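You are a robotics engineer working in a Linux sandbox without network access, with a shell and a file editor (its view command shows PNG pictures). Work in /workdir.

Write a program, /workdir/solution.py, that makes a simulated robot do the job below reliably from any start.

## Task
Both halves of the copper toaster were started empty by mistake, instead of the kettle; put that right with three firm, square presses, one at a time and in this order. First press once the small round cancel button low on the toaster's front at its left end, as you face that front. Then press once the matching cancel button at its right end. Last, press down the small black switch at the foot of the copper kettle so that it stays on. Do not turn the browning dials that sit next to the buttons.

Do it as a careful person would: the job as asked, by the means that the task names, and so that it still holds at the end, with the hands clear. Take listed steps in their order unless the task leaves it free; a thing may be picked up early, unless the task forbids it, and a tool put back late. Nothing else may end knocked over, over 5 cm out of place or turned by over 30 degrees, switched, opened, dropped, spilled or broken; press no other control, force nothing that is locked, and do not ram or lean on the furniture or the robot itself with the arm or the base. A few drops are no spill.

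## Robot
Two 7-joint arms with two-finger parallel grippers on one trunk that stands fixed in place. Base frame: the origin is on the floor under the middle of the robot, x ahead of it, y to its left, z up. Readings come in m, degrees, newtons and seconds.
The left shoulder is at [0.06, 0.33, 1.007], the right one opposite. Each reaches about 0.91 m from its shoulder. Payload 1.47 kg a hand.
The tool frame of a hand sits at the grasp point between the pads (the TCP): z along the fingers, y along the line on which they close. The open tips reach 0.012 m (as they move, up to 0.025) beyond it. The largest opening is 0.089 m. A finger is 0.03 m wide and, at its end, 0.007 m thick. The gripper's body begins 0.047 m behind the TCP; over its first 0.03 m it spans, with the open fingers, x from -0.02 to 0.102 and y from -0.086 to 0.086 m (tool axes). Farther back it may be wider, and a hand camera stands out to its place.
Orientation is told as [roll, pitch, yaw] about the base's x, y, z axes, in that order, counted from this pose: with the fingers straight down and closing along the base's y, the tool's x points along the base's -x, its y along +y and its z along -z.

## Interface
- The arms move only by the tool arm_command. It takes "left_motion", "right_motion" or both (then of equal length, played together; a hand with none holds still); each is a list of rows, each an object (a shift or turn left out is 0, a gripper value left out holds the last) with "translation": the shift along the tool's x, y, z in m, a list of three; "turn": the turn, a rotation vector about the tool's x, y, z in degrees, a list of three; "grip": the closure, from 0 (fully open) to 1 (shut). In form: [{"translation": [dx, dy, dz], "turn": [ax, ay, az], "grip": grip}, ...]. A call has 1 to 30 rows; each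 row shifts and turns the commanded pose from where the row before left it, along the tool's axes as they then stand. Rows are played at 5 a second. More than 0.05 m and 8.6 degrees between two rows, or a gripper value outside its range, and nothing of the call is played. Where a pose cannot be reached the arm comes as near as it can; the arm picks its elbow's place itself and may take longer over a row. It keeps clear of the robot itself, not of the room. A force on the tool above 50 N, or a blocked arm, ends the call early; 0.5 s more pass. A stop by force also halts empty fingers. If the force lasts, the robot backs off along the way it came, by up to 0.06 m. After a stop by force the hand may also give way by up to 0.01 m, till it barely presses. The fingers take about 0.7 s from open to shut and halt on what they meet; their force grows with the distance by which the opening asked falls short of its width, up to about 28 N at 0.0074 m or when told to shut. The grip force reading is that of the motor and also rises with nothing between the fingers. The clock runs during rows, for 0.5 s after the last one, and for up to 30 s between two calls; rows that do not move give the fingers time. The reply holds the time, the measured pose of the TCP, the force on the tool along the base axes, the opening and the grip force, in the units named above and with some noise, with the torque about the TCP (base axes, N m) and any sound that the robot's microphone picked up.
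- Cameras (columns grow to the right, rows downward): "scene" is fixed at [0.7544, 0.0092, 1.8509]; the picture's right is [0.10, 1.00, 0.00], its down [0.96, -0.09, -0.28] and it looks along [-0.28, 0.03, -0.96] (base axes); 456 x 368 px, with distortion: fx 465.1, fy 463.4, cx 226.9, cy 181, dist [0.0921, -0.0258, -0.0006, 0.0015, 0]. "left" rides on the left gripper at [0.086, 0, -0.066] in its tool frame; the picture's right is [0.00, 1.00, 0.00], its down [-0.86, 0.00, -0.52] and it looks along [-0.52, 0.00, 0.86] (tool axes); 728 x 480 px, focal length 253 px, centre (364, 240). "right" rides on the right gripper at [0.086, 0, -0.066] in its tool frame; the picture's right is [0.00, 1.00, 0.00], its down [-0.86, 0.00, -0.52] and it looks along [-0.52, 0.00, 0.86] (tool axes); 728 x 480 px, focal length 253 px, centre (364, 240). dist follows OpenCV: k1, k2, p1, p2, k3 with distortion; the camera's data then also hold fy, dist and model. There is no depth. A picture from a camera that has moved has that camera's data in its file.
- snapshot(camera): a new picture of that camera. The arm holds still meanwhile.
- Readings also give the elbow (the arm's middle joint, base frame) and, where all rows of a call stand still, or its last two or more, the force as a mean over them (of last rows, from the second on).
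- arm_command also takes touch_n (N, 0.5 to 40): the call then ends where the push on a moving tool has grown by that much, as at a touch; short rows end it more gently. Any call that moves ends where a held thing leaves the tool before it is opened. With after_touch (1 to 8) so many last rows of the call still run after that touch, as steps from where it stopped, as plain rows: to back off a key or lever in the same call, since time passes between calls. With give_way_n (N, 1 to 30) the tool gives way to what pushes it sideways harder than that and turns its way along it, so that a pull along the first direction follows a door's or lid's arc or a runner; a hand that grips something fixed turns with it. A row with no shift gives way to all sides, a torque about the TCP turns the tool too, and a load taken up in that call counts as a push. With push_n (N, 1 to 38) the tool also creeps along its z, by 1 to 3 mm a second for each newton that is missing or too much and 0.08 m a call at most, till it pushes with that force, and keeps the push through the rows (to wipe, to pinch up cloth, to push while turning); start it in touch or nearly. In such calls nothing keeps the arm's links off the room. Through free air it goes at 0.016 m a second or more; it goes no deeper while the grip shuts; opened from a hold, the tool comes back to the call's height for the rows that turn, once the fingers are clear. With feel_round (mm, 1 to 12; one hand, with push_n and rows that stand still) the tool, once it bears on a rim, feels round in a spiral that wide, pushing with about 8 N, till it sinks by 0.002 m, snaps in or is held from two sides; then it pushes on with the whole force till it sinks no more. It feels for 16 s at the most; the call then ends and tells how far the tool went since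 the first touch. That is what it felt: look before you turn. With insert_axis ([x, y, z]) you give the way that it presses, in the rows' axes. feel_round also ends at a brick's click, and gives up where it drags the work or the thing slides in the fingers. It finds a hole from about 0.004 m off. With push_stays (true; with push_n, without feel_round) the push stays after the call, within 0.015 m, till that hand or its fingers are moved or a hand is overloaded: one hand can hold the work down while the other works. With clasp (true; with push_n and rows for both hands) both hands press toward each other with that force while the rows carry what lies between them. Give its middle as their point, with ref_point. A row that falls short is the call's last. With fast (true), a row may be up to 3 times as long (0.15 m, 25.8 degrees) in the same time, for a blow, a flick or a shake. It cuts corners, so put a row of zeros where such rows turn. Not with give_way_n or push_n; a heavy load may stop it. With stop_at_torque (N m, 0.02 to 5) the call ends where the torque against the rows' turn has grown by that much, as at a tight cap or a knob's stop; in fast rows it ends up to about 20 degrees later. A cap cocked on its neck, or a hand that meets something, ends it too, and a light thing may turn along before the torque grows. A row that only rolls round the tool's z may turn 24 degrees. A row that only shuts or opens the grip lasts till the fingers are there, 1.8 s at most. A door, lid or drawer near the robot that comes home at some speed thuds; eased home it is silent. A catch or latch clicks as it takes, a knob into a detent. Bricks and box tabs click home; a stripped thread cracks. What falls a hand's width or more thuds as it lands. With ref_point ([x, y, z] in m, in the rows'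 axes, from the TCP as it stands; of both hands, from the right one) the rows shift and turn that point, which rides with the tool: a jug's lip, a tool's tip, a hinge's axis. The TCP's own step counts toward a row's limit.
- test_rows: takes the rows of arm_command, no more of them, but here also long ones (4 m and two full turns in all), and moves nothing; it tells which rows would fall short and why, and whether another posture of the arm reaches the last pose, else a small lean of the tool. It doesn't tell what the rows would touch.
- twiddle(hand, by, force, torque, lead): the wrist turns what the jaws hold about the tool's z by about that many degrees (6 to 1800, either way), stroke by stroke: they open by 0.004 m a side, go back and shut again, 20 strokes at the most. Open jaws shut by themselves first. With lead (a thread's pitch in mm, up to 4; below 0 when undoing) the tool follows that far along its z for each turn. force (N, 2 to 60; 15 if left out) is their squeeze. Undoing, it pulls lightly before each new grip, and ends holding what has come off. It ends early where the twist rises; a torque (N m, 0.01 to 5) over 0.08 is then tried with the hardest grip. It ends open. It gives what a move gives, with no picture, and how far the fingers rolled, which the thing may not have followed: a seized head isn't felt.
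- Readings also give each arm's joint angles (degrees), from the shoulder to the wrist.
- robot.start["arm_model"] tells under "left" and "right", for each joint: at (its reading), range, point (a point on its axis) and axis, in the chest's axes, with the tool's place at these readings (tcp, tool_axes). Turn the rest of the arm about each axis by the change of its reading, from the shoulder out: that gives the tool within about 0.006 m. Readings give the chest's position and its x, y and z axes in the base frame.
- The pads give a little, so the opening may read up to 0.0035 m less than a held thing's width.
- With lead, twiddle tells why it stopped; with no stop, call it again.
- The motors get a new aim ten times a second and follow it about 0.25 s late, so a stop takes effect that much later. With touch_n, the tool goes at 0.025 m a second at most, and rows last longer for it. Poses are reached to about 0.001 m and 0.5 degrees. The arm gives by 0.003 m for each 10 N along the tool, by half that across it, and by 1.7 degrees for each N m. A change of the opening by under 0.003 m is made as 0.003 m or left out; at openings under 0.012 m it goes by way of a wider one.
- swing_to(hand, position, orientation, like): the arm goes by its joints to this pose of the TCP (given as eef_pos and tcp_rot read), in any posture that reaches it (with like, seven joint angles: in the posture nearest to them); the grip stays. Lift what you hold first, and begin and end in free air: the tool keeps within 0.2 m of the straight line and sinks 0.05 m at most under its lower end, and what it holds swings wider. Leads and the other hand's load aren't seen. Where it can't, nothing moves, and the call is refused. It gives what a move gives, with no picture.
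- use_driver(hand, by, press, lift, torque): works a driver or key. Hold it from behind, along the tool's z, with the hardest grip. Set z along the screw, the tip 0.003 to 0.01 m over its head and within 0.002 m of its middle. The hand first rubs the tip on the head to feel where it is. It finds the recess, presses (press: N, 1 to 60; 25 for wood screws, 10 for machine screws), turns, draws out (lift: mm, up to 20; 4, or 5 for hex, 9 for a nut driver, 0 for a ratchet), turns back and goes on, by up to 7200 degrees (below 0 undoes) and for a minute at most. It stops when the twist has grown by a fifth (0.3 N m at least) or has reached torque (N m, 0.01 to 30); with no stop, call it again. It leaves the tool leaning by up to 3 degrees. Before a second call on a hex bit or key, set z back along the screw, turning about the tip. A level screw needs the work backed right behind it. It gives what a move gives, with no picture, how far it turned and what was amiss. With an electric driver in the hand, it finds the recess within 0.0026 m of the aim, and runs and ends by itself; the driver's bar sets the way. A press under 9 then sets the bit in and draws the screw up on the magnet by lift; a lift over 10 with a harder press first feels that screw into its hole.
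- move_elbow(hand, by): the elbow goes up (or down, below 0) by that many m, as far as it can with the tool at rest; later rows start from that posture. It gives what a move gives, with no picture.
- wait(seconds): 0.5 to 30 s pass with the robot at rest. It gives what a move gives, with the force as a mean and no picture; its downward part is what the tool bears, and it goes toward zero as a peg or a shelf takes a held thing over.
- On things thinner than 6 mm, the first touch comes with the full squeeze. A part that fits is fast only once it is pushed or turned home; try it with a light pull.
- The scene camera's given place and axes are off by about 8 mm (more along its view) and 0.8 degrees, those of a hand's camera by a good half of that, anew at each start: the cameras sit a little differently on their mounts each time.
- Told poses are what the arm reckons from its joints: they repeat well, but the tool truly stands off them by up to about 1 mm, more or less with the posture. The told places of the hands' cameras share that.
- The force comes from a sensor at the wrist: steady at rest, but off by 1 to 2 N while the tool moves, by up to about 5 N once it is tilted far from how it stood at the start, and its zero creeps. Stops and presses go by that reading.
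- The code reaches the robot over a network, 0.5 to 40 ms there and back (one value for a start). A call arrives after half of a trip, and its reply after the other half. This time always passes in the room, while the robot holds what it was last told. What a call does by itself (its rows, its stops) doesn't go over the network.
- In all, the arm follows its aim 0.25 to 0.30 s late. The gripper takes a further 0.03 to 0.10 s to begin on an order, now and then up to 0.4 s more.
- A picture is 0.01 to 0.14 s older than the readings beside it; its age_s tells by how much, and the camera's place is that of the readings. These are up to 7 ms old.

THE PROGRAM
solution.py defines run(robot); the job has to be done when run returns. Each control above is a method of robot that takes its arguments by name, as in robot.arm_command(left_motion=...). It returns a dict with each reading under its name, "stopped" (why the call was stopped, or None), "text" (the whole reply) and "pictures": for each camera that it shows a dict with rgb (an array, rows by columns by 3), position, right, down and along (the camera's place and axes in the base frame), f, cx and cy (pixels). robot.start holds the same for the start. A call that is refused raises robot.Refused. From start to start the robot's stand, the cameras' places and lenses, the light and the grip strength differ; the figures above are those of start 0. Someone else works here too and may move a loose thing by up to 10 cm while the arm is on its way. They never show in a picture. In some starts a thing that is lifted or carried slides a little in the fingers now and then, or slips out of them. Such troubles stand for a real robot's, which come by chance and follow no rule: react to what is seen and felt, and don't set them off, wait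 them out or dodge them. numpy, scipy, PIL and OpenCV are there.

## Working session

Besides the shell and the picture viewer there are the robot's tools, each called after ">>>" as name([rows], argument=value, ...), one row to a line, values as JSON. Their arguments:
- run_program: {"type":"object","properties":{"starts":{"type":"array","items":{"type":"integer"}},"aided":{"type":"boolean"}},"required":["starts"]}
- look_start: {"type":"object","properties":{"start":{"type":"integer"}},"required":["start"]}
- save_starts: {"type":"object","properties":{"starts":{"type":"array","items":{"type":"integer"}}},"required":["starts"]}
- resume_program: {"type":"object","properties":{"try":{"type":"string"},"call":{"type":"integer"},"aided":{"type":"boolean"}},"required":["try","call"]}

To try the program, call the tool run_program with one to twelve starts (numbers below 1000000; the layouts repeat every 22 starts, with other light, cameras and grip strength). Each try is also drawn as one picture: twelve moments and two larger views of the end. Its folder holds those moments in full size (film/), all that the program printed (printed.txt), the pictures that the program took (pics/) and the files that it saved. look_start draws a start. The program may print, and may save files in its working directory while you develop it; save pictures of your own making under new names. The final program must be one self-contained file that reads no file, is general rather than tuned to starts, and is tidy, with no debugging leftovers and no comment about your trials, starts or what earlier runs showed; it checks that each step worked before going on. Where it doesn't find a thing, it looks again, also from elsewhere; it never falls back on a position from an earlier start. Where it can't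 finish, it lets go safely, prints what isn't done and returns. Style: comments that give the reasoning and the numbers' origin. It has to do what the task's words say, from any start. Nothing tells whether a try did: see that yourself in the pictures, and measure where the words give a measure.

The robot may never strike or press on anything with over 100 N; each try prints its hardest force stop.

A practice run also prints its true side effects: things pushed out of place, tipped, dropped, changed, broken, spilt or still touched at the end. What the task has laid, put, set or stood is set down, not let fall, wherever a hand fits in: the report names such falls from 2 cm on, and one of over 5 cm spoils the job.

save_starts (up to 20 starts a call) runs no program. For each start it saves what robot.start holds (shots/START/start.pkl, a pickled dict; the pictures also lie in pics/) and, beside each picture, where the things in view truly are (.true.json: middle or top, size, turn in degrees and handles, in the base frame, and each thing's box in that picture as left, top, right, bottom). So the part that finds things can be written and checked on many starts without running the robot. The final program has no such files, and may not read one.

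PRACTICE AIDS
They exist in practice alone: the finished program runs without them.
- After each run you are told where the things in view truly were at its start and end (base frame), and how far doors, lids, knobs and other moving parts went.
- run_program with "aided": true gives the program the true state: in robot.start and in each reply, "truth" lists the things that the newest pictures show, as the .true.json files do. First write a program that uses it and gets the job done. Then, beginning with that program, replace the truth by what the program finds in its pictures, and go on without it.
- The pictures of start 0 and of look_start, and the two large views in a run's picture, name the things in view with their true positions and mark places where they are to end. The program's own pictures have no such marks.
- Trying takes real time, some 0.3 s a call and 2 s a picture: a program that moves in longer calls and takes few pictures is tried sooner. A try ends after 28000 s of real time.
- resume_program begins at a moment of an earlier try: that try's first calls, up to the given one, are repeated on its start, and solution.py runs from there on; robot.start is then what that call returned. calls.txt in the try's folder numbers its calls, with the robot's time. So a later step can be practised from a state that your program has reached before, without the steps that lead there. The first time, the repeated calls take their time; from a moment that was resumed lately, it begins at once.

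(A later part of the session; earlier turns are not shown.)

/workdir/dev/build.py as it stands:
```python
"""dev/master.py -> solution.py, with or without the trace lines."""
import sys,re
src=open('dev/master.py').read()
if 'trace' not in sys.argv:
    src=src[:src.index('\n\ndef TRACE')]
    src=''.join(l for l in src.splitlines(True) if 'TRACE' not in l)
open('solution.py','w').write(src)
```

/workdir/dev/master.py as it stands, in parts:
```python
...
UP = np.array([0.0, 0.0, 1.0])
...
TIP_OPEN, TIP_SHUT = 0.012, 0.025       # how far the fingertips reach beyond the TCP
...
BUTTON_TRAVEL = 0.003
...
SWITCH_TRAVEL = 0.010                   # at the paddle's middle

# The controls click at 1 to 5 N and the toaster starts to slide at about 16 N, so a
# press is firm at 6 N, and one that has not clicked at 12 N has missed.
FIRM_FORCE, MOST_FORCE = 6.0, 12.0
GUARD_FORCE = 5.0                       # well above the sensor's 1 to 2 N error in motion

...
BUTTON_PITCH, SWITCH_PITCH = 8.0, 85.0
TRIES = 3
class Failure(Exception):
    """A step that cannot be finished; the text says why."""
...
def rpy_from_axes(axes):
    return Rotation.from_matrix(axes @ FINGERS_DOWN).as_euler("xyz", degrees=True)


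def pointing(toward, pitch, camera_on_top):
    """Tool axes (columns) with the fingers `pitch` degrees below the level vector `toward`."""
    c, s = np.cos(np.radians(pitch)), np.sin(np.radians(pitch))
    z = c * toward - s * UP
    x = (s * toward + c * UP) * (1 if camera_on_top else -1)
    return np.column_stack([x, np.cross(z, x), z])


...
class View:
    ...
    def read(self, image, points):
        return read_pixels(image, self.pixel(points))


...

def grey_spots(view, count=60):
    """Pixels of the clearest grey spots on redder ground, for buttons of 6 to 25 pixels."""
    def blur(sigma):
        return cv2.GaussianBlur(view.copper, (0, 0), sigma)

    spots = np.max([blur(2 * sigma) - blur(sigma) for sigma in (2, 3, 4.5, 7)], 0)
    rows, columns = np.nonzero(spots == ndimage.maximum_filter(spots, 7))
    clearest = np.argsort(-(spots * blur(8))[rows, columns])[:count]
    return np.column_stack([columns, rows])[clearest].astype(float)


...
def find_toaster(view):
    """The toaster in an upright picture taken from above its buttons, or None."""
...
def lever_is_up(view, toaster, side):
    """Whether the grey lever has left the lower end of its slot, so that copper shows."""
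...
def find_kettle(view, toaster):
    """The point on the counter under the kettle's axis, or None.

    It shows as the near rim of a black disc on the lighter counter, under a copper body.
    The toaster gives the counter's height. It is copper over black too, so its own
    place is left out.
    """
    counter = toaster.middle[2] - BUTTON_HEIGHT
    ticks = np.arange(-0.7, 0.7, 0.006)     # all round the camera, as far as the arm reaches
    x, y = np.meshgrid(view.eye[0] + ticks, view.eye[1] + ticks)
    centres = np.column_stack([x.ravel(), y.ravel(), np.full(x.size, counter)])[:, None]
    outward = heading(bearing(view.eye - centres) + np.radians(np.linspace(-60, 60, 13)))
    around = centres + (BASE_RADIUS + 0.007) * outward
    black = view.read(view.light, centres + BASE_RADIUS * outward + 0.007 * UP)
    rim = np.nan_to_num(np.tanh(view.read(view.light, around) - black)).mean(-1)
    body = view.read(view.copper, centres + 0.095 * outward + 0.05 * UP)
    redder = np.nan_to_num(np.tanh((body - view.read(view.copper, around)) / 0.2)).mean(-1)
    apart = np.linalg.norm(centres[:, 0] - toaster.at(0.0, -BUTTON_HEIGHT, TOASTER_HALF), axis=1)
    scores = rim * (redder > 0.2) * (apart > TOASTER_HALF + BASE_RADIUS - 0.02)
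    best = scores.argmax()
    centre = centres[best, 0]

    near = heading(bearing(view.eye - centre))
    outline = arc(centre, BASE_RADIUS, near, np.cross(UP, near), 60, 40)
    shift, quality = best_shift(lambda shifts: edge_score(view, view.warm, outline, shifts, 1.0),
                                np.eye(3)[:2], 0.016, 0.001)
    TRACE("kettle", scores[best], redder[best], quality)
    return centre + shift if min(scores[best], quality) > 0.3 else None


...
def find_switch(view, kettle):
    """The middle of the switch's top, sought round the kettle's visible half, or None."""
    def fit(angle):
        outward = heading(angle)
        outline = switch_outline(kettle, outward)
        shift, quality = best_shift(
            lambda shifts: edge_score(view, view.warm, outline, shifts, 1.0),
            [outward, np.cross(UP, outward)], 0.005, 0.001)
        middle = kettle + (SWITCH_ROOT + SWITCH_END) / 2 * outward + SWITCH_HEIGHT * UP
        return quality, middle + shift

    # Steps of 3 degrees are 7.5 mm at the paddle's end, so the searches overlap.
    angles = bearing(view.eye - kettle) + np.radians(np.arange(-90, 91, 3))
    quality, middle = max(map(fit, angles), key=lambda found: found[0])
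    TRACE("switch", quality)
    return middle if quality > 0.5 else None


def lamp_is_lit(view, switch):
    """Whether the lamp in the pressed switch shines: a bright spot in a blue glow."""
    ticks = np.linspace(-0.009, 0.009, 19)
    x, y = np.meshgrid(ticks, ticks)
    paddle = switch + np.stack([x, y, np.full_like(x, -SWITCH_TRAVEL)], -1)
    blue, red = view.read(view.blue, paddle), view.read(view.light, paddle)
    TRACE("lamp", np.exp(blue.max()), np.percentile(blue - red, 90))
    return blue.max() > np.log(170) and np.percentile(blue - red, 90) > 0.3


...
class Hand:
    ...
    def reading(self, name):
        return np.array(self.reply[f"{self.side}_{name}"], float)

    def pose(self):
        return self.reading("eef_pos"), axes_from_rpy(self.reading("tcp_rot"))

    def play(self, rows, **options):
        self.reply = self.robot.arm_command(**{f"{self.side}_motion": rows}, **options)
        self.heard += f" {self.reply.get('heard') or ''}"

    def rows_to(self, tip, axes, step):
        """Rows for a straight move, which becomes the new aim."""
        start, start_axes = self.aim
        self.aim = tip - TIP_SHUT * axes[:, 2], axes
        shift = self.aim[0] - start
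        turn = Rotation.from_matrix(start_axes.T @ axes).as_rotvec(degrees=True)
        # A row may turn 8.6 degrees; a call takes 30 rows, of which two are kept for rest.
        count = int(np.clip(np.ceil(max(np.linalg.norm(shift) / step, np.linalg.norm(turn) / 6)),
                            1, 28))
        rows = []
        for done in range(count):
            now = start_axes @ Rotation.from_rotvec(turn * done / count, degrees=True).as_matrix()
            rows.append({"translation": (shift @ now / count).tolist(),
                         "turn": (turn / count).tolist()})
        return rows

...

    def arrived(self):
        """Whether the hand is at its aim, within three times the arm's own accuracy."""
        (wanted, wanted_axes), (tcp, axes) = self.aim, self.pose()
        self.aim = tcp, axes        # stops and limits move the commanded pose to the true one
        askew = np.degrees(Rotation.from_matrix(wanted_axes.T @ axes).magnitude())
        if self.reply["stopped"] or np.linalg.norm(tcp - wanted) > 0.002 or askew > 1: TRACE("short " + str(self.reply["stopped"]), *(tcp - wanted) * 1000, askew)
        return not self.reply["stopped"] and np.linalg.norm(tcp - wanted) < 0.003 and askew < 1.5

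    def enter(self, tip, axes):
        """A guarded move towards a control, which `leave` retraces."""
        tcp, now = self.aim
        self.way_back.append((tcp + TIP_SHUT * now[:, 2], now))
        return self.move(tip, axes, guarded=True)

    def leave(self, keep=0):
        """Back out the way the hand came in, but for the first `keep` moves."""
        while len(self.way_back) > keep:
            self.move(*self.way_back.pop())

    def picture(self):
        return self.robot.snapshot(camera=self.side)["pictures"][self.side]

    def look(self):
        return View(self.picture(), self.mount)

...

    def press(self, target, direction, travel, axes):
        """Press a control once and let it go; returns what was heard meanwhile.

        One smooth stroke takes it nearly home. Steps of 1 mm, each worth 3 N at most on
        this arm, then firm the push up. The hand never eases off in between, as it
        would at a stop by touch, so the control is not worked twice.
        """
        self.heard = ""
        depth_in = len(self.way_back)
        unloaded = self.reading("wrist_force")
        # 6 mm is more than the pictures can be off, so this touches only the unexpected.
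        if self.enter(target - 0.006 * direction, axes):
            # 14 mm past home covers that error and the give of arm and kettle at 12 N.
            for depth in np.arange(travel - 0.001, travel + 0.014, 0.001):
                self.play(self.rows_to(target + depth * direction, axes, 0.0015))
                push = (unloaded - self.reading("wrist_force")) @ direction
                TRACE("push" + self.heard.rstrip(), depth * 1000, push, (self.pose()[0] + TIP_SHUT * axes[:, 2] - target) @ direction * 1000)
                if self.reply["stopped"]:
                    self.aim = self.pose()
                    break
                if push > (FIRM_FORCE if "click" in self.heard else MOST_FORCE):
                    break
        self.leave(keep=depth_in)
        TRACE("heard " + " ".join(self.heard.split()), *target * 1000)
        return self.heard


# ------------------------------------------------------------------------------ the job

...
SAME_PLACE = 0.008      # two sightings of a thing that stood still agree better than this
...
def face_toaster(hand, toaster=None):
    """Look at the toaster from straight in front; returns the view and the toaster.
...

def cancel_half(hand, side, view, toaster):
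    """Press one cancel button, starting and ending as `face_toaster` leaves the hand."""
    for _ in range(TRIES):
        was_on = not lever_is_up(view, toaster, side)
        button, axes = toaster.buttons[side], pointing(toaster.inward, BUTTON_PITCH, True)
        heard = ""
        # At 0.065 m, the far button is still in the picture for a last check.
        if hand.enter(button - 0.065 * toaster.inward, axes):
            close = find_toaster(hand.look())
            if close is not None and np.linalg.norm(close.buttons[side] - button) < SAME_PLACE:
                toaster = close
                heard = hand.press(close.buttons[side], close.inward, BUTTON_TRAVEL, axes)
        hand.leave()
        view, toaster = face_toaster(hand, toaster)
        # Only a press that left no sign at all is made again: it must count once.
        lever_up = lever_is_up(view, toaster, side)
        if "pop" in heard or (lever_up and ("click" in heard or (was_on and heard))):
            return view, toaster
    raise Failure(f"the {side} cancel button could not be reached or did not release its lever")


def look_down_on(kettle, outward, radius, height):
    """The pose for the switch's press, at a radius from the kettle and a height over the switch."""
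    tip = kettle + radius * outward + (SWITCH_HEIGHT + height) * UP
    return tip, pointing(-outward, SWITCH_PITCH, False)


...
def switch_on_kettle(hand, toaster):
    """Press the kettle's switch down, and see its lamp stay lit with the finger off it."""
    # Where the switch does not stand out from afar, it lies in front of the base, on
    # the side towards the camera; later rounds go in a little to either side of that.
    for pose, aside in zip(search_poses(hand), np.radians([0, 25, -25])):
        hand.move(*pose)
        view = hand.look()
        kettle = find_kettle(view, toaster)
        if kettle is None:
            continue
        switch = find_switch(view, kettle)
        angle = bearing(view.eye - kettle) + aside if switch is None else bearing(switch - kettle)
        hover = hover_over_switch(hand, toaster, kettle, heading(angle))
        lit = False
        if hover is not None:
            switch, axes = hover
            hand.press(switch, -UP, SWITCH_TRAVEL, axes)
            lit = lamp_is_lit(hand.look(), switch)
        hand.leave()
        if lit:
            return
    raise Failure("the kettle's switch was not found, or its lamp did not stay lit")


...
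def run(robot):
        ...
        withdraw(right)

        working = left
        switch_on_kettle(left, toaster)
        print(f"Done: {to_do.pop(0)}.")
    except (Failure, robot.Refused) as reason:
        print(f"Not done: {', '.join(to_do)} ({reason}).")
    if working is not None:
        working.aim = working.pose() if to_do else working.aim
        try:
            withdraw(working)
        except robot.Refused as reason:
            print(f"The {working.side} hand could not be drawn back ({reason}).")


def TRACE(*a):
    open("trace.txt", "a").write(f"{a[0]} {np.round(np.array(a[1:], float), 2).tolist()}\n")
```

```bash
cd /workdir; python3 - <<'E'
p='dev/master.py';s=open(p).read()
def rep(a,b):
    global s
    assert s.count(a)==1,(s.count(a),a)
    s=s.replace(a,b)
def between(a,b,new):
    global s
    i=s.index(a);j=s.index(b,i)
    s=s[:i]+new+s[j:]
between('# The controls click at','GUARD_FORCE =','''# The controls click at 1 to 5 N, so a press is firm at 6 N. One that brings no click is
# given up before the loose toaster slides (16 N), or at half of the data sheet's
# stiffest switch, since a push beyond the base's rim could tip the kettle.
FIRM_FORCE, BUTTON_LIMIT, SWITCH_LIMIT = 6.0, 12.0, 20.0
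''')
rep('def grey_spots(view, count=60):','def grey_spots(view, count=80):')
rep('''    return centre + shift if min(scores[best], quality) > 0.3 else None''',
'''    # Shadow softens the rim and the paddle hides part of it, hence the low demands.
    return centre + shift if scores[best] > 0.4 and quality > 0.25 else None''')
rep('''    return middle if quality > 0.5 else None''','''    return middle if quality > 0.55 else None   # any two of its three edges reach that''')
rep('''    return blue.max() > np.log(170) and np.percentile(blue - red, 90) > 0.3''',
'''    # The lamp fills the blue channel and glows 2.5 times as blue as red. Mirrored
    # daylight is half as bright and nearly grey; the limits lie between the two.
    return blue.max() > np.log(180) and np.percentile(blue - red, 90) > np.log(1.6)''')
between('    def rows_to(self','    def arrived(self','''    def go(self, tip, axes, step, rest=0, **options):
        """Go straight to a pose in rows of `step`, then stand still for `rest` rows."""
        start, start_axes = self.aim
        tcp = tip - TIP_SHUT * axes[:, 2]
        turn = Rotation.from_matrix(start_axes.T @ axes).as_rotvec(degrees=True)
        # A row may turn 8.6 degrees, and a call takes 30 rows.
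        needed = max(np.linalg.norm(tcp - start) / step, np.linalg.norm(turn) / 6)
        count = int(np.clip(np.ceil(needed), 1, 30 - rest))
        rows = []
        for done in range(count):
            now = start_axes @ Rotation.from_rotvec(turn * done / count, degrees=True).as_matrix()
            rows.append({"translation": ((tcp - start) @ now / count).tolist(),
                         "turn": (turn / count).tolist()})
        self.play(rows + [{}] * rest, **options)
        self.aim = tcp, axes

    def move(self, tip, axes):
        """Go to a pose in free air; tells whether the hand got there.

        Two rows of rest let the arm settle for a picture and give a mean force.
        """
        self.go(tip, axes, 0.03, rest=2)
        return self.arrived()

    def swing(self, tip, axes, joints):
        """Like `move`, but by the joints, ending in the posture nearest to `joints`."""
        tcp = tip - TIP_SHUT * axes[:, 2]
        self.reply = self.robot.swing_to(hand=self.side, position=tcp.tolist(),
                                         orientation=rpy_from_axes(axes).tolist(), like=joints)
        self.aim = tcp, axes
        return self.arrived()

''')
between('    def enter(self','    def leave(self','''    def enter(self, tip, axes):
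        """Like `move`, but towards a control; `leave` retraces it.

        It is slow and ends at a light touch, as someone may have shifted things since
        the last picture.
        """
        tcp, now = self.aim
        self.way_back.append((tcp + TIP_SHUT * now[:, 2], now))
        self.go(tip, axes, 0.005, rest=2, touch_n=GUARD_FORCE)
        return self.arrived()

''')
between('    def press(self','# ------------------------------------------------------------------------------ the job','''    def press(self, target, direction, travel, limit, axes):
        """Press a control once and let it go; returns the sounds, or None if it was barred.

        One smooth stroke takes it nearly home. Steps of 1 mm, each worth 3 N at most on
        this arm, then firm the push up. The hand never eases off in between, as it
        would at a stop by touch, so the control is not worked twice.
        """
        moves_in, unloaded = len(self.way_back), self.reading("wrist_force")
        # 6 mm is more than the pictures can be off, so this touches only the unexpected.
        if not self.enter(target - 0.006 * direction, axes):
            self.leave(keep=moves_in)
            return None
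        self.heard = ""
        # Past home, allow for those 6 mm and for 0.7 mm of give to each newton.
        for depth in np.arange(travel - 0.001, travel + 0.006 + 0.0007 * limit, 0.001):
            self.go(target + depth * direction, axes, 0.0015)
            push = (unloaded - self.reading("wrist_force")) @ direction
            TRACE("push" + self.heard.rstrip(), depth * 1000, push, (self.pose()[0] + TIP_SHUT * axes[:, 2] - target) @ direction * 1000)
            if self.reply["stopped"]:
                self.aim = self.pose()
                break
            if push > (FIRM_FORCE if "click" in self.heard else limit):
                break
        self.leave(keep=moves_in)
        TRACE("heard " + " ".join(self.heard.split()), *target * 1000)
        return self.heard


''')
between('def cancel_half(','def look_down_on(','''def press_button(hand, side, toaster):
    """Go in, look once more, press and come back; returns the sounds, or None if no press."""
    button, axes = toaster.buttons[side], pointing(toaster.inward, BUTTON_PITCH, True)
    heard = None
    # At 0.065 m, the far button is still in the picture.
    if hand.enter(button - 0.065 * toaster.inward, axes):
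        close = find_toaster(hand.look())
        if close is not None and np.linalg.norm(close.buttons[side] - button) < SAME_PLACE:
            heard = hand.press(close.buttons[side], close.inward, BUTTON_TRAVEL, BUTTON_LIMIT, axes)
    hand.leave()
    return heard


def cancel_half(hand, side, view, toaster):
    """Cancel one half, starting and ending as `face_toaster` leaves the hand."""
    for _ in range(TRIES):
        was_on = not lever_is_up(view, toaster, side)
        heard = press_button(hand, side, toaster)
        view, toaster = face_toaster(hand, toaster)
        if heard is None:
            continue
        # The lever pops up audibly. Failing that, it has to be seen up.
        if "pop" in heard or (lever_is_up(view, toaster, side) and (was_on or "click" in heard)):
            return view, toaster
        # The button is to be pressed once, so only a silent miss is made up for.
        if "click" in heard:
            raise Failure(f"the {side} cancel button clicked, but its lever stayed down")
    raise Failure(f"the {side} cancel button could not be pressed")


''')
rep("hand.press(switch, -UP, SWITCH_TRAVEL, axes)","hand.press(switch, -UP, SWITCH_TRAVEL, SWITCH_LIMIT, axes)")
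rep("        working.aim = working.pose() if to_do else working.aim\n","")
open(p,'w').write(s)
E
python3 dev/build.py trace; python3 -c "import solution"; sed -n 405,470p solution.py
```

```text
# ---------------------------------------------------------------------------- the hands

class Hand:
    """One arm with its camera. Places given to it are those of the shut fingertips."""

    def __init__(self, robot, side):
        self.robot, self.side = robot, side
        self.reply = robot.start
        self.aim = self.pose()      # the commanded TCP and tool axes, which rows count from
        self.mount = None
        self.heard = ""
        self.way_back = []          # the places passed on the way in, last one nearest

    def reading(self, name):
        return np.array(self.reply[f"{self.side}_{name}"], float)

    def pose(self):
        return self.reading("eef_pos"), axes_from_rpy(self.reading("tcp_rot"))

    def play(self, rows, **options):
        self.reply = self.robot.arm_command(**{f"{self.side}_motion": rows}, **options)
        self.heard += f" {self.reply.get('heard') or ''}"

    def go(self, tip, axes, step, rest=0, **options):
        """Go straight to a pose in rows of `step`, then stand still for `rest` rows."""
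        start, start_axes = self.aim
        tcp = tip - TIP_SHUT * axes[:, 2]
        turn = Rotation.from_matrix(start_axes.T @ axes).as_rotvec(degrees=True)
        # A row may turn 8.6 degrees, and a call takes 30 rows.
        needed = max(np.linalg.norm(tcp - start) / step, np.linalg.norm(turn) / 6)
        count = int(np.clip(np.ceil(needed), 1, 30 - rest))
        rows = []
        for done in range(count):
            now = start_axes @ Rotation.from_rotvec(turn * done / count, degrees=True).as_matrix()
            rows.append({"translation": ((tcp - start) @ now / count).tolist(),
                         "turn": (turn / count).tolist()})
        self.play(rows + [{}] * rest, **options)
        self.aim = tcp, axes

    def move(self, tip, axes):
        """Go to a pose in free air; tells whether the hand got there.

        Two rows of rest let the arm settle for a picture and give a mean force.
        """
        self.go(tip, axes, 0.03, rest=2)
        return self.arrived()

    def swing(self, tip, axes, joints):
        """Like `move`, but by the joints, ending in the posture nearest to `joints`."""
        tcp = tip - TIP_SHUT * axes[:, 2]
        self.reply = self.robot.swing_to(hand=self.side, position=tcp.tolist(),
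                                         orientation=rpy_from_axes(axes).tolist(), like=joints)
        self.aim = tcp, axes
        return self.arrived()

    def arrived(self):
        """Whether the hand is at its aim, within three times the arm's own accuracy."""
        (wanted, wanted_axes), (tcp, axes) = self.aim, self.pose()
        self.aim = tcp, axes        # stops and limits move the commanded pose to the true one
        askew = np.degrees(Rotation.from_matrix(wanted_axes.T @ axes).magnitude())
        if self.reply["stopped"] or np.linalg.norm(tcp - wanted) > 0.002 or askew > 1: TRACE("short " + str(self.reply["stopped"]), *(tcp - wanted) * 1000, askew)
        return not self.reply["stopped"] and np.linalg.norm(tcp - wanted) < 0.003 and askew < 1.5

    def enter(self, tip, axes):
        """Like `move`, but towards a control; `leave` retraces it.
```

>>> run_program(starts=[102,103,104,105,106,107,108,109,110,111,112,113])

```text
start 102: the program ran to its end; ended at 103 s after 53 calls; force stops 0; side effects: none; picture: runs/008_start102/film.png
truly, at the start (base frame, m): left cancel button middle [0.711, 0.058, 0.965], slid to -0.0 (shut 0.0, open 0.003); right cancel button middle [0.711, -0.128, 0.965], slid to -0.0 (shut 0.0, open 0.003); kettle switch middle [0.624, 0.154, 0.949], turned to 0.0 degrees (shut 0.0, open 14.0); kettle lid middle [0.702, 0.25, 1.088], turned to -0.0 degrees (shut 0.0, open 105.0); kettle middle [0.696, 0.256, 1.063], turned -50.0 degrees; left browning dial middle [0.707, 0.015, 0.965], turned to 100.0 degrees (shut 0.0, open 250.0); kettle base middle [0.705, 0.25, 0.921], turned 8.0 degrees
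truly, at the end (base frame, m): left cancel button middle [0.711, 0.058, 0.965], slid to -0.0 (shut 0.0, open 0.003); right cancel button middle [0.711, -0.128, 0.965], slid to -0.0 (shut 0.0, open 0.003); kettle switch middle [0.625, 0.155, 0.939], turned to 14.0 degrees (shut 0.0, open 14.0); right browning dial middle [0.707, -0.085, 0.965], turned to 100.0 degrees (shut 0.0, open 250.0); left browning dial middle [0.707, 0.015, 0.965], turned to 100.0 degrees (shut 0.0, open 250.0); kettle lid middle [0.702, 0.25, 1.088], turned to -0.0 degrees (shut 0.0, open 105.0); kettle middle [0.696, 0.256, 1.063], turned -50.0 degrees; right toaster lever middle [0.802, -0.1, 1.029], slid to -0.0 (shut 0.0, open 0.068); left toaster lever middle [0.802, 0.03, 1.029], slid to -0.0 (shut 0.0, open 0.068); toaster middle [0.845, -0.035, 1.007], turned -90.0 degrees; kettle base middle [0.705, 0.25, 0.921], turned 8.0 degrees
truly, parts that move: left cancel button slides from 0 (shut) to 3 (open) mm: -0 at the start, -0 to 3 on the way, -0 at the end; right cancel button slides from 0 (shut) to 3 (open) mm: -0 at the start, -0 to 3 on the way, -0 at the end; kettle switch turns from 0 (shut) to 14 (open) degrees: 0 at the start, 0 to 14 on the way, 14 at the end; kettle lid turns from 0 (shut) to 105 (open) degrees: -0 at the start, -0 to -0 on the way, -0 at the end; left browning dial turns from 0 (shut) to 250 (open) degrees: 100 at the start, 100 to 100 on the way, 100 at the end; right browning dial turns from 0 (shut) to 250 (open) degrees: 100 at the start, 100 to 100 on the way, 100 at the end; right toaster lever slides from 0 (shut) to 68 (open) mm: 67.3 at the start, -0 to 67.5 on the way, -0 at the end; left toaster lever slides from 0 (shut) to 68 (open) mm: 67.3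 at the start, -0 to 67.3 on the way, -0 at the end
Done: left cancel button.
Done: right cancel button.
Done: kettle switch.

start 103: the program ran to its end; ended at 108 s after 60 calls; force stops 0; side effects: none; picture: runs/008_start103/film.png
truly, at the start (base frame, m): left cancel button middle [0.711, 0.058, 0.965], slid to -0.0 (shut 0.0, open 0.003); right cancel button middle [0.711, -0.128, 0.965], slid to -0.0 (shut 0.0, open 0.003); kettle switch middle [0.624, 0.154, 0.949], turned to 0.0 degrees (shut 0.0, open 14.0); right browning dial middle [0.707, -0.085, 0.965], turned to 100.0 degrees (shut 0.0, open 250.0); left browning dial middle [0.707, 0.015, 0.965], turned to 100.0 degrees (shut 0.0, open 250.0)
truly, at the end (base frame, m): left cancel button middle [0.711, 0.058, 0.965], slid to -0.0 (shut 0.0, open 0.003); right cancel button middle [0.711, -0.128, 0.965], slid to -0.0 (shut 0.0, open 0.003); kettle switch middle [0.625, 0.154, 0.939], turned to 14.0 degrees (shut 0.0, open 14.0); right browning dial middle [0.707, -0.085, 0.965], turned to 100.0 degrees (shut 0.0, open 250.0); left browning dial middle [0.707, 0.015, 0.965], turned to 100.0 degrees (shut 0.0, open 250.0); kettle lid middle [0.702, 0.25, 1.088], turned to -0.0 degrees (shut 0.0, open 105.0); kettle middle [0.696, 0.256, 1.062], turned -50.0 degrees; right toaster lever middle [0.802, -0.1, 1.029], slid to -0.0 (shut 0.0, open 0.068); left toaster lever middle [0.802, 0.03, 1.029], slid to -0.0 (shut 0.0, open 0.068); toaster middle [0.845, -0.035, 1.007], turned -90.0 degrees; kettle base middle [0.705, 0.25, 0.921], turned 8.0 degrees
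truly, parts that move: left cancel button slides from 0 (shut) to 3 (open) mm: -0 at the start, -0 to 3 on the way, -0 at the end; right cancel button slides from 0 (shut) to 3 (open) mm: -0 at the start, -0 to 3 on the way, -0 at the end; kettle switch turns from 0 (shut) to 14 (open) degrees: 0 at the start, 0 to 14 on the way, 14 at the end; right browning dial turns from 0 (shut) to 250 (open) degrees: 100 at the start, 100 to 100 on the way, 100 at the end; left browning dial turns from 0 (shut) to 250 (open) degrees: 100 at the start, 100 to 100 on the way, 100 at the end; kettle lid turns from 0 (shut) to 105 (open) degrees: -0 at the start, -0 to -0 on the way, -0 at the end; right toaster lever slides from 0 (shut) to 68 (open) mm: 67.3 at the start, -0 to 67.5 on the way, -0 at the end; left toaster lever slides from 0 (shut) to 68 (open) mm: 67.3 at the start, -0 to 67.3 on the way, -0 at the end
Done: left cancel button.
Done: right cancel button.
Done: kettle switch.

start 104: the program ran to its end; ended at 107 s after 58 calls; force stops 0; side effects: none; picture: runs/008_start104/film.png
truly, at the start (base frame, m): left cancel button middle [0.711, 0.058, 0.965], slid to -0.0 (shut 0.0, open 0.003); right cancel button middle [0.711, -0.128, 0.965], slid to -0.0 (shut 0.0, open 0.003); kettle switch middle [0.624, 0.154, 0.949], turned to 0.0 degrees (shut 0.0, open 14.0); right browning dial middle [0.707, -0.085, 0.965], turned to 100.0 degrees (shut 0.0, open 250.0); left browning dial middle [0.707, 0.015, 0.965], turned to 100.0 degrees (shut 0.0, open 250.0)
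truly, at the end (base frame, m): left cancel button middle [0.711, 0.058, 0.965], slid to -0.0 (shut 0.0, open 0.003); right cancel button middle [0.711, -0.128, 0.965], slid to -0.0 (shut 0.0, open 0.003); kettle switch middle [0.625, 0.155, 0.939], turned to 14.0 degrees (shut 0.0, open 14.0); right browning dial middle [0.707, -0.085, 0.965], turned to 100.0 degrees (shut 0.0, open 250.0); left browning dial middle [0.707, 0.015, 0.965], turned to 100.0 degrees (shut 0.0, open 250.0); kettle lid middle [0.702, 0.25, 1.088], turned to -0.0 degrees (shut 0.0, open 105.0); kettle middle [0.696, 0.256, 1.063], turned -50.0 degrees; right toaster lever middle [0.802, -0.1, 1.029], slid to -0.0 (shut 0.0, open 0.068); left toaster lever middle [0.802, 0.03, 1.029], slid to -0.0 (shut 0.0, open 0.068); toaster middle [0.845, -0.035, 1.007], turned -90.0 degrees; kettle base middle [0.705, 0.25, 0.921], turned 8.0 degrees
truly, parts that move: left cancel button slides from 0 (shut) to 3 (open) mm: -0 at the start, -0 to 3 on the way, -0 at the end; right cancel button slides from 0 (shut) to 3 (open) mm: -0 at the start, -0 to 3 on the way, -0 at the end; kettle switch turns from 0 (shut) to 14 (open) degrees: 0 at the start, 0 to 14 on the way, 14 at the end; right browning dial turns from 0 (shut) to 250 (open) degrees: 100 at the start, 100 to 100 on the way, 100 at the end; left browning dial turns from 0 (shut) to 250 (open) degrees: 100 at the start, 100 to 100 on the way, 100 at the end; kettle lid turns from 0 (shut) to 105 (open) degrees: -0 at the start, -0 to -0 on the way, -0 at the end; right toaster lever slides from 0 (shut) to 68 (open) mm: 67.3 at the start, -0 to 67.5 on the way, -0 at the end; left toaster lever slides from 0 (shut) to 68 (open) mm: 67.3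 at the start, -0 to 67.3 on the way, -0 at the end
Done: left cancel button.
Done: right cancel button.
Done: kettle switch.

start 105: the program ran to its end; ended at 103 s after 53 calls; force stops 0; side effects: none; picture: runs/008_start105/film.png
truly, at the start (base frame, m): left cancel button middle [0.711, 0.058, 0.965], slid to -0.0 (shut 0.0, open 0.003); right cancel button middle [0.711, -0.128, 0.965], slid to -0.0 (shut 0.0, open 0.003); kettle switch middle [0.624, 0.154, 0.949], turned to 0.0 degrees (shut 0.0, open 14.0); kettle lid middle [0.702, 0.25, 1.088], turned to -0.0 degrees (shut 0.0, open 105.0); kettle middle [0.696, 0.256, 1.063], turned -50.0 degrees
truly, at the end (base frame, m): left cancel button middle [0.711, 0.058, 0.965], slid to -0.0 (shut 0.0, open 0.003); right cancel button middle [0.711, -0.128, 0.965], slid to -0.0 (shut 0.0, open 0.003); kettle switch middle [0.625, 0.155, 0.939], turned to 14.0 degrees (shut 0.0, open 14.0); right browning dial middle [0.707, -0.085, 0.965], turned to 100.0 degrees (shut 0.0, open 250.0); left browning dial middle [0.707, 0.015, 0.965], turned to 100.0 degrees (shut 0.0, open 250.0); kettle lid middle [0.702, 0.25, 1.088], turned to -0.0 degrees (shut 0.0, open 105.0); kettle middle [0.696, 0.256, 1.063], turned -50.0 degrees; right toaster lever middle [0.802, -0.1, 1.029], slid to -0.0 (shut 0.0, open 0.068); left toaster lever middle [0.802, 0.03, 1.029], slid to -0.0 (shut 0.0, open 0.068); toaster middle [0.845, -0.035, 1.007], turned -90.0 degrees; kettle base middle [0.705, 0.25, 0.921], turned 8.0 degrees
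truly, parts that move: left cancel button slides from 0 (shut) to 3 (open) mm: -0 at the start, -0 to 3 on the way, -0 at the end; right cancel button slides from 0 (shut) to 3 (open) mm: -0 at the start, -0 to 3 on the way, -0 at the end; kettle switch turns from 0 (shut) to 14 (open) degrees: 0 at the start, 0 to 14 on the way, 14 at the end; kettle lid turns from 0 (shut) to 105 (open) degrees: -0 at the start, -0 to -0 on the way, -0 at the end; left browning dial turns from 0 (shut) to 250 (open) degrees: 100 at the start, 100 to 100 on the way, 100 at the end; right browning dial turns from 0 (shut) to 250 (open) degrees: 100 at the start, 100 to 100 on the way, 100 at the end; right toaster lever slides from 0 (shut) to 68 (open) mm: 67.3 at the start, -0 to 67.5 on the way, -0 at the end; left toaster lever slides from 0 (shut) to 68 (open) mm: 67.3 at the start, -0 to 67.3 on the way, -0 at the end
Done: left cancel button.
Done: right cancel button.
Done: kettle switch.

start 106: the program ran to its end; ended at 107 s after 56 calls; force stops 0; side effects: none; picture: runs/008_start106/film.png
truly, at the start (base frame, m): left cancel button middle [0.711, 0.058, 0.965], slid to -0.0 (shut 0.0, open 0.003); right cancel button middle [0.711, -0.128, 0.965], slid to -0.0 (shut 0.0, open 0.003); kettle switch middle [0.624, 0.154, 0.949], turned to 0.0 degrees (shut 0.0, open 14.0); kettle lid middle [0.702, 0.25, 1.088], turned to -0.0 degrees (shut 0.0, open 105.0); kettle middle [0.696, 0.256, 1.063], turned -50.0 degrees; right browning dial middle [0.707, -0.085, 0.965], turned to 100.0 degrees (shut 0.0, open 250.0); left browning dial middle [0.707, 0.015, 0.965], turned to 100.0 degrees (shut 0.0, open 250.0)
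truly, at the end (base frame, m): left cancel button middle [0.711, 0.058, 0.965], slid to -0.0 (shut 0.0, open 0.003); right cancel button middle [0.711, -0.128, 0.965], slid to -0.0 (shut 0.0, open 0.003); kettle switch middle [0.625, 0.154, 0.939], turned to 14.0 degrees (shut 0.0, open 14.0); right browning dial middle [0.707, -0.085, 0.965], turned to 100.0 degrees (shut 0.0, open 250.0); left browning dial middle [0.707, 0.015, 0.965], turned to 100.0 degrees (shut 0.0, open 250.0); kettle lid middle [0.702, 0.25, 1.088], turned to -0.0 degrees (shut 0.0, open 105.0); kettle middle [0.696, 0.256, 1.063], turned -50.0 degrees; right toaster lever middle [0.802, -0.1, 1.029], slid to -0.0 (shut 0.0, open 0.068); left toaster lever middle [0.802, 0.03, 1.029], slid to -0.0 (shut 0.0, open 0.068); toaster middle [0.845, -0.035, 1.007], turned -90.0 degrees; kettle base middle [0.705, 0.25, 0.921], turned 8.0 degrees
truly, parts that move: left cancel button slides from 0 (shut) to 3 (open) mm: -0 at the start, -0 to 3 on the way, -0 at the end; right cancel button slides from 0 (shut) to 3 (open) mm: -0 at the start, -0 to 3 on the way, -0 at the end; kettle switch turns from 0 (shut) to 14 (open) degrees: 0 at the start, 0 to 14 on the way, 14 at the end; kettle lid turns from 0 (shut) to 105 (open) degrees: -0 at the start, -0 to -0 on the way, -0 at the end; right browning dial turns from 0 (shut) to 250 (open) degrees: 100 at the start, 100 to 100 on the way, 100 at the end; left browning dial turns from 0 (shut) to 250 (open) degrees: 100 at the start, 100 to 100 on the way, 100 at the end; right toaster lever slides from 0 (shut) to 68 (open) mm: 67.3 at the start, -0 to 67.5 on the way, -0 at the end; left toaster lever slides from 0 (shut) to 68 (open) mm: 67.3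 at the start, -0 to 67.5 on the way, -0 at the end
Done: left cancel button.
Done: right cancel button.
Done: kettle switch.

start 107: the program ran to its end; ended at 104 s after 56 calls; force stops 0; side effects: none; picture: runs/008_start107/film.png
truly, at the start (base frame, m): left cancel button middle [0.711, 0.058, 0.965], slid to -0.0 (shut 0.0, open 0.003); right cancel button middle [0.711, -0.128, 0.965], slid to -0.0 (shut 0.0, open 0.003); kettle switch middle [0.624, 0.154, 0.949], turned to 0.0 degrees (shut 0.0, open 14.0)
truly, at the end (base frame, m): left cancel button middle [0.711, 0.058, 0.965], slid to -0.0 (shut 0.0, open 0.003); right cancel button middle [0.711, -0.128, 0.965], slid to -0.0 (shut 0.0, open 0.003); kettle switch middle [0.625, 0.155, 0.939], turned to 14.0 degrees (shut 0.0, open 14.0); right browning dial middle [0.707, -0.085, 0.965], turned to 100.0 degrees (shut 0.0, open 250.0); left browning dial middle [0.707, 0.015, 0.965], turned to 100.0 degrees (shut 0.0, open 250.0); kettle lid middle [0.702, 0.25, 1.088], turned to -0.0 degrees (shut 0.0, open 105.0); kettle middle [0.696, 0.256, 1.063], turned -50.0 degrees; right toaster lever middle [0.802, -0.1, 1.029], slid to -0.0 (shut 0.0, open 0.068); left toaster lever middle [0.802, 0.03, 1.029], slid to -0.0 (shut 0.0, open 0.068); toaster middle [0.845, -0.035, 1.007], turned -90.0 degrees; kettle base middle [0.705, 0.25, 0.921], turned 8.0 degrees
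truly, parts that move: left cancel button slides from 0 (shut) to 3 (open) mm: -0 at the start, -0 to 3 on the way, -0 at the end; right cancel button slides from 0 (shut) to 3 (open) mm: -0 at the start, -0 to 3 on the way, -0 at the end; kettle switch turns from 0 (shut) to 14 (open) degrees: 0 at the start, 0 to 14 on the way, 14 at the end; kettle lid turns from 0 (shut) to 105 (open) degrees: -0 at the start, -0 to -0 on the way, -0 at the end; left browning dial turns from 0 (shut) to 250 (open) degrees: 100 at the start, 100 to 100 on the way, 100 at the end; right browning dial turns from 0 (shut) to 250 (open) degrees: 100 at the start, 100 to 100 on the way, 100 at the end; right toaster lever slides from 0 (shut) to 68 (open) mm: 67.3 at the start, -0 to 67.5 on the way, -0 at the end; left toaster lever slides from 0 (shut) to 68 (open) mm: 67.3 at the start, -0 to 67.3 on the way, -0 at the end
Done: left cancel button.
Done: right cancel button.
Done: kettle switch.

start 108: the program ran to its end; ended at 100 s after 54 calls; force stops 0; side effects: none; picture: runs/008_start108/film.png
truly, at the start (base frame, m): left cancel button middle [0.711, 0.058, 0.965], slid to -0.0 (shut 0.0, open 0.003); right cancel button middle [0.711, -0.128, 0.965], slid to -0.0 (shut 0.0, open 0.003); kettle switch middle [0.624, 0.154, 0.949], turned to 0.0 degrees (shut 0.0, open 14.0)
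truly, at the end (base frame, m): left cancel button middle [0.711, 0.058, 0.965], slid to -0.0 (shut 0.0, open 0.003); right cancel button middle [0.711, -0.128, 0.965], slid to -0.0 (shut 0.0, open 0.003); kettle switch middle [0.625, 0.154, 0.939], turned to 14.0 degrees (shut 0.0, open 14.0); right browning dial middle [0.707, -0.085, 0.965], turned to 100.0 degrees (shut 0.0, open 250.0); left browning dial middle [0.707, 0.015, 0.965], turned to 100.0 degrees (shut 0.0, open 250.0); kettle lid middle [0.702, 0.25, 1.088], turned to -0.0 degrees (shut 0.0, open 105.0); kettle middle [0.696, 0.256, 1.063], turned -50.0 degrees; right toaster lever middle [0.802, -0.1, 1.029], slid to -0.0 (shut 0.0, open 0.068); left toaster lever middle [0.802, 0.03, 1.029], slid to -0.0 (shut 0.0, open 0.068); toaster middle [0.845, -0.035, 1.007], turned -90.0 degrees; kettle base middle [0.705, 0.25, 0.921], turned 8.0 degrees
truly, parts that move: left cancel button slides from 0 (shut) to 3 (open) mm: -0 at the start, -0 to 3 on the way, -0 at the end; right cancel button slides from 0 (shut) to 3 (open) mm: -0 at the start, -0 to 3 on the way, -0 at the end; kettle switch turns from 0 (shut) to 14 (open) degrees: 0 at the start, 0 to 14 on the way, 14 at the end; kettle lid turns from 0 (shut) to 105 (open) degrees: -0 at the start, -0 to -0 on the way, -0 at the end; left browning dial turns from 0 (shut) to 250 (open) degrees: 100 at the start, 100 to 100 on the way, 100 at the end; right browning dial turns from 0 (shut) to 250 (open) degrees: 100 at the start, 100 to 100 on the way, 100 at the end; right toaster lever slides from 0 (shut) to 68 (open) mm: 67.3 at the start, -0 to 67.5 on the way, -0 at the end; left toaster lever slides from 0 (shut) to 68 (open) mm: 67.3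 at the start, -0 to 67.3 on the way, -0 at the end
Done: left cancel button.
Done: right cancel button.
Done: kettle switch.

start 109: the program ran to its end; ended at 105 s after 55 calls; force stops 0; side effects: none; picture: runs/008_start109/film.png
truly, at the start (base frame, m): left cancel button middle [0.711, 0.058, 0.965], slid to -0.0 (shut 0.0, open 0.003); right cancel button middle [0.711, -0.128, 0.965], slid to -0.0 (shut 0.0, open 0.003); kettle switch middle [0.624, 0.154, 0.949], turned to 0.0 degrees (shut 0.0, open 14.0)
truly, at the end (base frame, m): left cancel button middle [0.711, 0.058, 0.965], slid to -0.0 (shut 0.0, open 0.003); right cancel button middle [0.711, -0.128, 0.965], slid to -0.0 (shut 0.0, open 0.003); kettle switch middle [0.625, 0.154, 0.939], turned to 14.0 degrees (shut 0.0, open 14.0); right browning dial middle [0.707, -0.085, 0.965], turned to 100.0 degrees (shut 0.0, open 250.0); left browning dial middle [0.707, 0.015, 0.965], turned to 100.0 degrees (shut 0.0, open 250.0); kettle lid middle [0.702, 0.25, 1.088], turned to -0.0 degrees (shut 0.0, open 105.0); kettle middle [0.696, 0.256, 1.063], turned -50.0 degrees; right toaster lever middle [0.802, -0.1, 1.029], slid to -0.0 (shut 0.0, open 0.068); left toaster lever middle [0.802, 0.03, 1.029], slid to -0.0 (shut 0.0, open 0.068); toaster middle [0.845, -0.035, 1.007], turned -90.0 degrees; kettle base middle [0.705, 0.25, 0.921], turned 8.0 degrees
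truly, parts that move: left cancel button slides from 0 (shut) to 3 (open) mm: -0 at the start, -0 to 3 on the way, -0 at the end; right cancel button slides from 0 (shut) to 3 (open) mm: -0 at the start, -0 to 3 on the way, -0 at the end; kettle switch turns from 0 (shut) to 14 (open) degrees: 0 at the start, 0 to 14 on the way, 14 at the end; kettle lid turns from 0 (shut) to 105 (open) degrees: -0 at the start, -0 to -0 on the way, -0 at the end; left browning dial turns from 0 (shut) to 250 (open) degrees: 100 at the start, 100 to 100 on the way, 100 at the end; right browning dial turns from 0 (shut) to 250 (open) degrees: 100 at the start, 100 to 100 on the way, 100 at the end; right toaster lever slides from 0 (shut) to 68 (open) mm: 67.3 at the start, -0 to 67.5 on the way, -0 at the end; left toaster lever slides from 0 (shut) to 68 (open) mm: 67.3 at the start, -0 to 67.3 on the way, -0 at the end
Done: left cancel button.
Done: right cancel button.
Done: kettle switch.

start 110: the program ran to its end; ended at 102 s after 53 calls; force stops 0; side effects: none; picture: runs/008_start110/film.png
truly, at the start (base frame, m): left cancel button middle [0.761, 0.058, 0.965], slid to -0.0 (shut 0.0, open 0.003); right cancel button middle [0.761, -0.128, 0.965], slid to -0.0 (shut 0.0, open 0.003); kettle switch middle [0.674, 0.154, 0.949], turned to 0.0 degrees (shut 0.0, open 14.0); kettle lid middle [0.752, 0.25, 1.088], turned to -0.0 degrees (shut 0.0, open 105.0); kettle middle [0.746, 0.256, 1.063], turned -50.0 degrees
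truly, at the end (base frame, m): left cancel button middle [0.761, 0.058, 0.965], slid to -0.0 (shut 0.0, open 0.003); right cancel button middle [0.761, -0.128, 0.965], slid to -0.0 (shut 0.0, open 0.003); kettle switch middle [0.675, 0.155, 0.939], turned to 14.0 degrees (shut 0.0, open 14.0); right browning dial middle [0.757, -0.085, 0.965], turned to 100.0 degrees (shut 0.0, open 250.0); left browning dial middle [0.757, 0.015, 0.965], turned to 100.0 degrees (shut 0.0, open 250.0); kettle lid middle [0.752, 0.25, 1.088], turned to -0.0 degrees (shut 0.0, open 105.0); kettle middle [0.746, 0.256, 1.063], turned -50.0 degrees; right toaster lever middle [0.852, -0.1, 1.029], slid to -0.0 (shut 0.0, open 0.068); left toaster lever middle [0.852, 0.03, 1.029], slid to -0.0 (shut 0.0, open 0.068)
truly, parts that move: left cancel button slides from 0 (shut) to 3 (open) mm: -0 at the start, -0 to 3 on the way, -0 at the end; right cancel button slides from 0 (shut) to 3 (open) mm: -0 at the start, -0 to 3 on the way, -0 at the end; kettle switch turns from 0 (shut) to 14 (open) degrees: 0 at the start, 0 to 14 on the way, 14 at the end; kettle lid turns from 0 (shut) to 105 (open) degrees: -0 at the start, -0 to -0 on the way, -0 at the end; right browning dial turns from 0 (shut) to 250 (open) degrees: 100 at the start, 100 to 100 on the way, 100 at the end; left browning dial turns from 0 (shut) to 250 (open) degrees: 100 at the start, 100 to 100 on the way, 100 at the end; right toaster lever slides from 0 (shut) to 68 (open) mm: 67.3 at the start, -0 to 67.5 on the way, -0 at the end; left toaster lever slides from 0 (shut) to 68 (open) mm: 67.3 at the start, -0 to 67.3 on the way, -0 at the end
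Done: left cancel button.
Done: right cancel button.
Done: kettle switch.

start 111: the program ran to its end; ended at 104 s after 57 calls; force stops 0; side effects: none; picture: runs/008_start111/film.png
truly, at the start (base frame, m): left cancel button middle [0.711, 0.108, 0.965], slid to -0.0 (shut 0.0, open 0.003); right cancel button middle [0.711, -0.078, 0.965], slid to -0.0 (shut 0.0, open 0.003); kettle switch middle [0.624, 0.204, 0.949], turned to 0.0 degrees (shut 0.0, open 14.0); right browning dial middle [0.707, -0.035, 0.965], turned to 100.0 degrees (shut 0.0, open 250.0); kettle lid middle [0.702, 0.3, 1.088], turned to -0.0 degrees (shut 0.0, open 105.0); left browning dial middle [0.707, 0.065, 0.965], turned to 100.0 degrees (shut 0.0, open 250.0); kettle middle [0.696, 0.306, 1.063], turned -50.0 degrees
truly, at the end (base frame, m): left cancel button middle [0.711, 0.108, 0.965], slid to -0.0 (shut 0.0, open 0.003); right cancel button middle [0.711, -0.078, 0.965], slid to -0.0 (shut 0.0, open 0.003); kettle switch middle [0.625, 0.205, 0.939], turned to 14.0 degrees (shut 0.0, open 14.0); right browning dial middle [0.707, -0.035, 0.965], turned to 100.0 degrees (shut 0.0, open 250.0); left browning dial middle [0.707, 0.065, 0.965], turned to 100.0 degrees (shut 0.0, open 250.0); kettle lid middle [0.702, 0.3, 1.088], turned to -0.0 degrees (shut 0.0, open 105.0); right toaster lever middle [0.802, -0.05, 1.029], slid to -0.0 (shut 0.0, open 0.068); kettle middle [0.696, 0.306, 1.063], turned -50.0 degrees; left toaster lever middle [0.802, 0.08, 1.029], slid to -0.0 (shut 0.0, open 0.068); toaster middle [0.845, 0.015, 1.007], turned -90.0 degrees; kettle base middle [0.705, 0.3, 0.921], turned 8.0 degrees
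truly, parts that move: left cancel button slides from 0 (shut) to 3 (open) mm: -0 at the start, -0 to 3 on the way, -0 at the end; right cancel button slides from 0 (shut) to 3 (open) mm: -0 at the start, -0 to 3 on the way, -0 at the end; kettle switch turns from 0 (shut) to 14 (open) degrees: 0 at the start, 0 to 14 on the way, 14 at the end; right browning dial turns from 0 (shut) to 250 (open) degrees: 100 at the start, 100 to 100 on the way, 100 at the end; kettle lid turns from 0 (shut) to 105 (open) degrees: -0 at the start, -0 to -0 on the way, -0 at the end; left browning dial turns from 0 (shut) to 250 (open) degrees: 100 at the start, 100 to 100 on the way, 100 at the end; right toaster lever slides from 0 (shut) to 68 (open) mm: 67.3 at the start, -0 to 67.5 on the way, -0 at the end; left toaster lever slides from 0 (shut) to 68 (open) mm: 67.3 at the start, -0 to 67.3 on the way, -0 at the end
Done: left cancel button.
Done: right cancel button.
Done: kettle switch.

start 112: the program ran to its end; ended at 101 s after 53 calls; force stops 0; side effects: none; picture: runs/008_start112/film.png
truly, at the start (base frame, m): left cancel button middle [0.711, 0.058, 0.965], slid to -0.0 (shut 0.0, open 0.003); right cancel button middle [0.711, -0.128, 0.965], slid to -0.0 (shut 0.0, open 0.003); kettle switch middle [0.624, 0.154, 0.949], turned to 0.0 degrees (shut 0.0, open 14.0); kettle lid middle [0.702, 0.25, 1.088], turned to -0.0 degrees (shut 0.0, open 105.0); kettle middle [0.696, 0.256, 1.063], turned -50.0 degrees; right browning dial middle [0.707, -0.085, 0.965], turned to 100.0 degrees (shut 0.0, open 250.0); left browning dial middle [0.707, 0.015, 0.965], turned to 100.0 degrees (shut 0.0, open 250.0)
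truly, at the end (base frame, m): left cancel button middle [0.711, 0.058, 0.965], slid to -0.0 (shut 0.0, open 0.003); right cancel button middle [0.711, -0.128, 0.965], slid to -0.0 (shut 0.0, open 0.003); kettle switch middle [0.625, 0.155, 0.939], turned to 14.0 degrees (shut 0.0, open 14.0); right browning dial middle [0.707, -0.085, 0.965], turned to 100.0 degrees (shut 0.0, open 250.0); left browning dial middle [0.707, 0.015, 0.965], turned to 100.0 degrees (shut 0.0, open 250.0); kettle lid middle [0.702, 0.25, 1.088], turned to -0.0 degrees (shut 0.0, open 105.0); kettle middle [0.696, 0.256, 1.063], turned -50.0 degrees; right toaster lever middle [0.802, -0.1, 1.029], slid to -0.0 (shut 0.0, open 0.068); left toaster lever middle [0.802, 0.03, 1.029], slid to -0.0 (shut 0.0, open 0.068); toaster middle [0.845, -0.035, 1.007], turned -90.0 degrees; kettle base middle [0.705, 0.25, 0.921], turned 8.0 degrees
truly, parts that move: left cancel button slides from 0 (shut) to 3 (open) mm: -0 at the start, -0 to 3 on the way, -0 at the end; right cancel button slides from 0 (shut) to 3 (open) mm: -0 at the start, -0 to 3 on the way, -0 at the end; kettle switch turns from 0 (shut) to 14 (open) degrees: 0 at the start, 0 to 14 on the way, 14 at the end; kettle lid turns from 0 (shut) to 105 (open) degrees: -0 at the start, -0 to -0 on the way, -0 at the end; right browning dial turns from 0 (shut) to 250 (open) degrees: 100 at the start, 100 to 100 on the way, 100 at the end; left browning dial turns from 0 (shut) to 250 (open) degrees: 100 at the start, 100 to 100 on the way, 100 at the end; right toaster lever slides from 0 (shut) to 68 (open) mm: 67.3 at the start, -0 to 67.5 on the way, -0 at the end; left toaster lever slides from 0 (shut) to 68 (open) mm: 67.3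 at the start, -0 to 67.3 on the way, -0 at the end
Done: left cancel button.
Done: right cancel button.
Done: kettle switch.

start 113: the program ran to its end; ended at 103 s after 55 calls; force stops 0; side effects: none; picture: runs/008_start113/film.png
truly, at the start (base frame, m): left cancel button middle [0.761, 0.058, 0.965], slid to -0.0 (shut 0.0, open 0.003); right cancel button middle [0.761, -0.128, 0.965], slid to -0.0 (shut 0.0, open 0.003); kettle switch middle [0.674, 0.154, 0.949], turned to 0.0 degrees (shut 0.0, open 14.0); kettle lid middle [0.752, 0.25, 1.088], turned to -0.0 degrees (shut 0.0, open 105.0)
truly, at the end (base frame, m): left cancel button middle [0.761, 0.058, 0.965], slid to -0.0 (shut 0.0, open 0.003); right cancel button middle [0.761, -0.128, 0.965], slid to -0.0 (shut 0.0, open 0.003); kettle switch middle [0.675, 0.155, 0.939], turned to 14.0 degrees (shut 0.0, open 14.0); right browning dial middle [0.757, -0.085, 0.965], turned to 100.0 degrees (shut 0.0, open 250.0); left browning dial middle [0.757, 0.015, 0.965], turned to 100.0 degrees (shut 0.0, open 250.0); kettle lid middle [0.752, 0.25, 1.088], turned to -0.0 degrees (shut 0.0, open 105.0); kettle middle [0.746, 0.256, 1.063], turned -50.0 degrees; right toaster lever middle [0.852, -0.1, 1.029], slid to -0.0 (shut 0.0, open 0.068); left toaster lever middle [0.852, 0.03, 1.029], slid to -0.0 (shut 0.0, open 0.068)
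truly, parts that move: left cancel button slides from 0 (shut) to 3 (open) mm: -0 at the start, -0 to 3 on the way, -0 at the end; right cancel button slides from 0 (shut) to 3 (open) mm: -0 at the start, -0 to 3 on the way, -0 at the end; kettle switch turns from 0 (shut) to 14 (open) degrees: 0 at the start, 0 to 14 on the way, 14 at the end; kettle lid turns from 0 (shut) to 105 (open) degrees: -0 at the start, -0 to -0 on the way, -0 at the end; right browning dial turns from 0 (shut) to 250 (open) degrees: 100 at the start, 100 to 100 on the way, 100 at the end; left browning dial turns from 0 (shut) to 250 (open) degrees: 100 at the start, 100 to 100 on the way, 100 at the end; right toaster lever slides from 0 (shut) to 68 (open) mm: 67.3 at the start, -0 to 67.5 on the way, -0 at the end; left toaster lever slides from 0 (shut) to 68 (open) mm: 67.3 at the start, -0 to 67.3 on the way, -0 at the end
Done: left cancel button.
Done: right cancel button.
Done: kettle switch.
```

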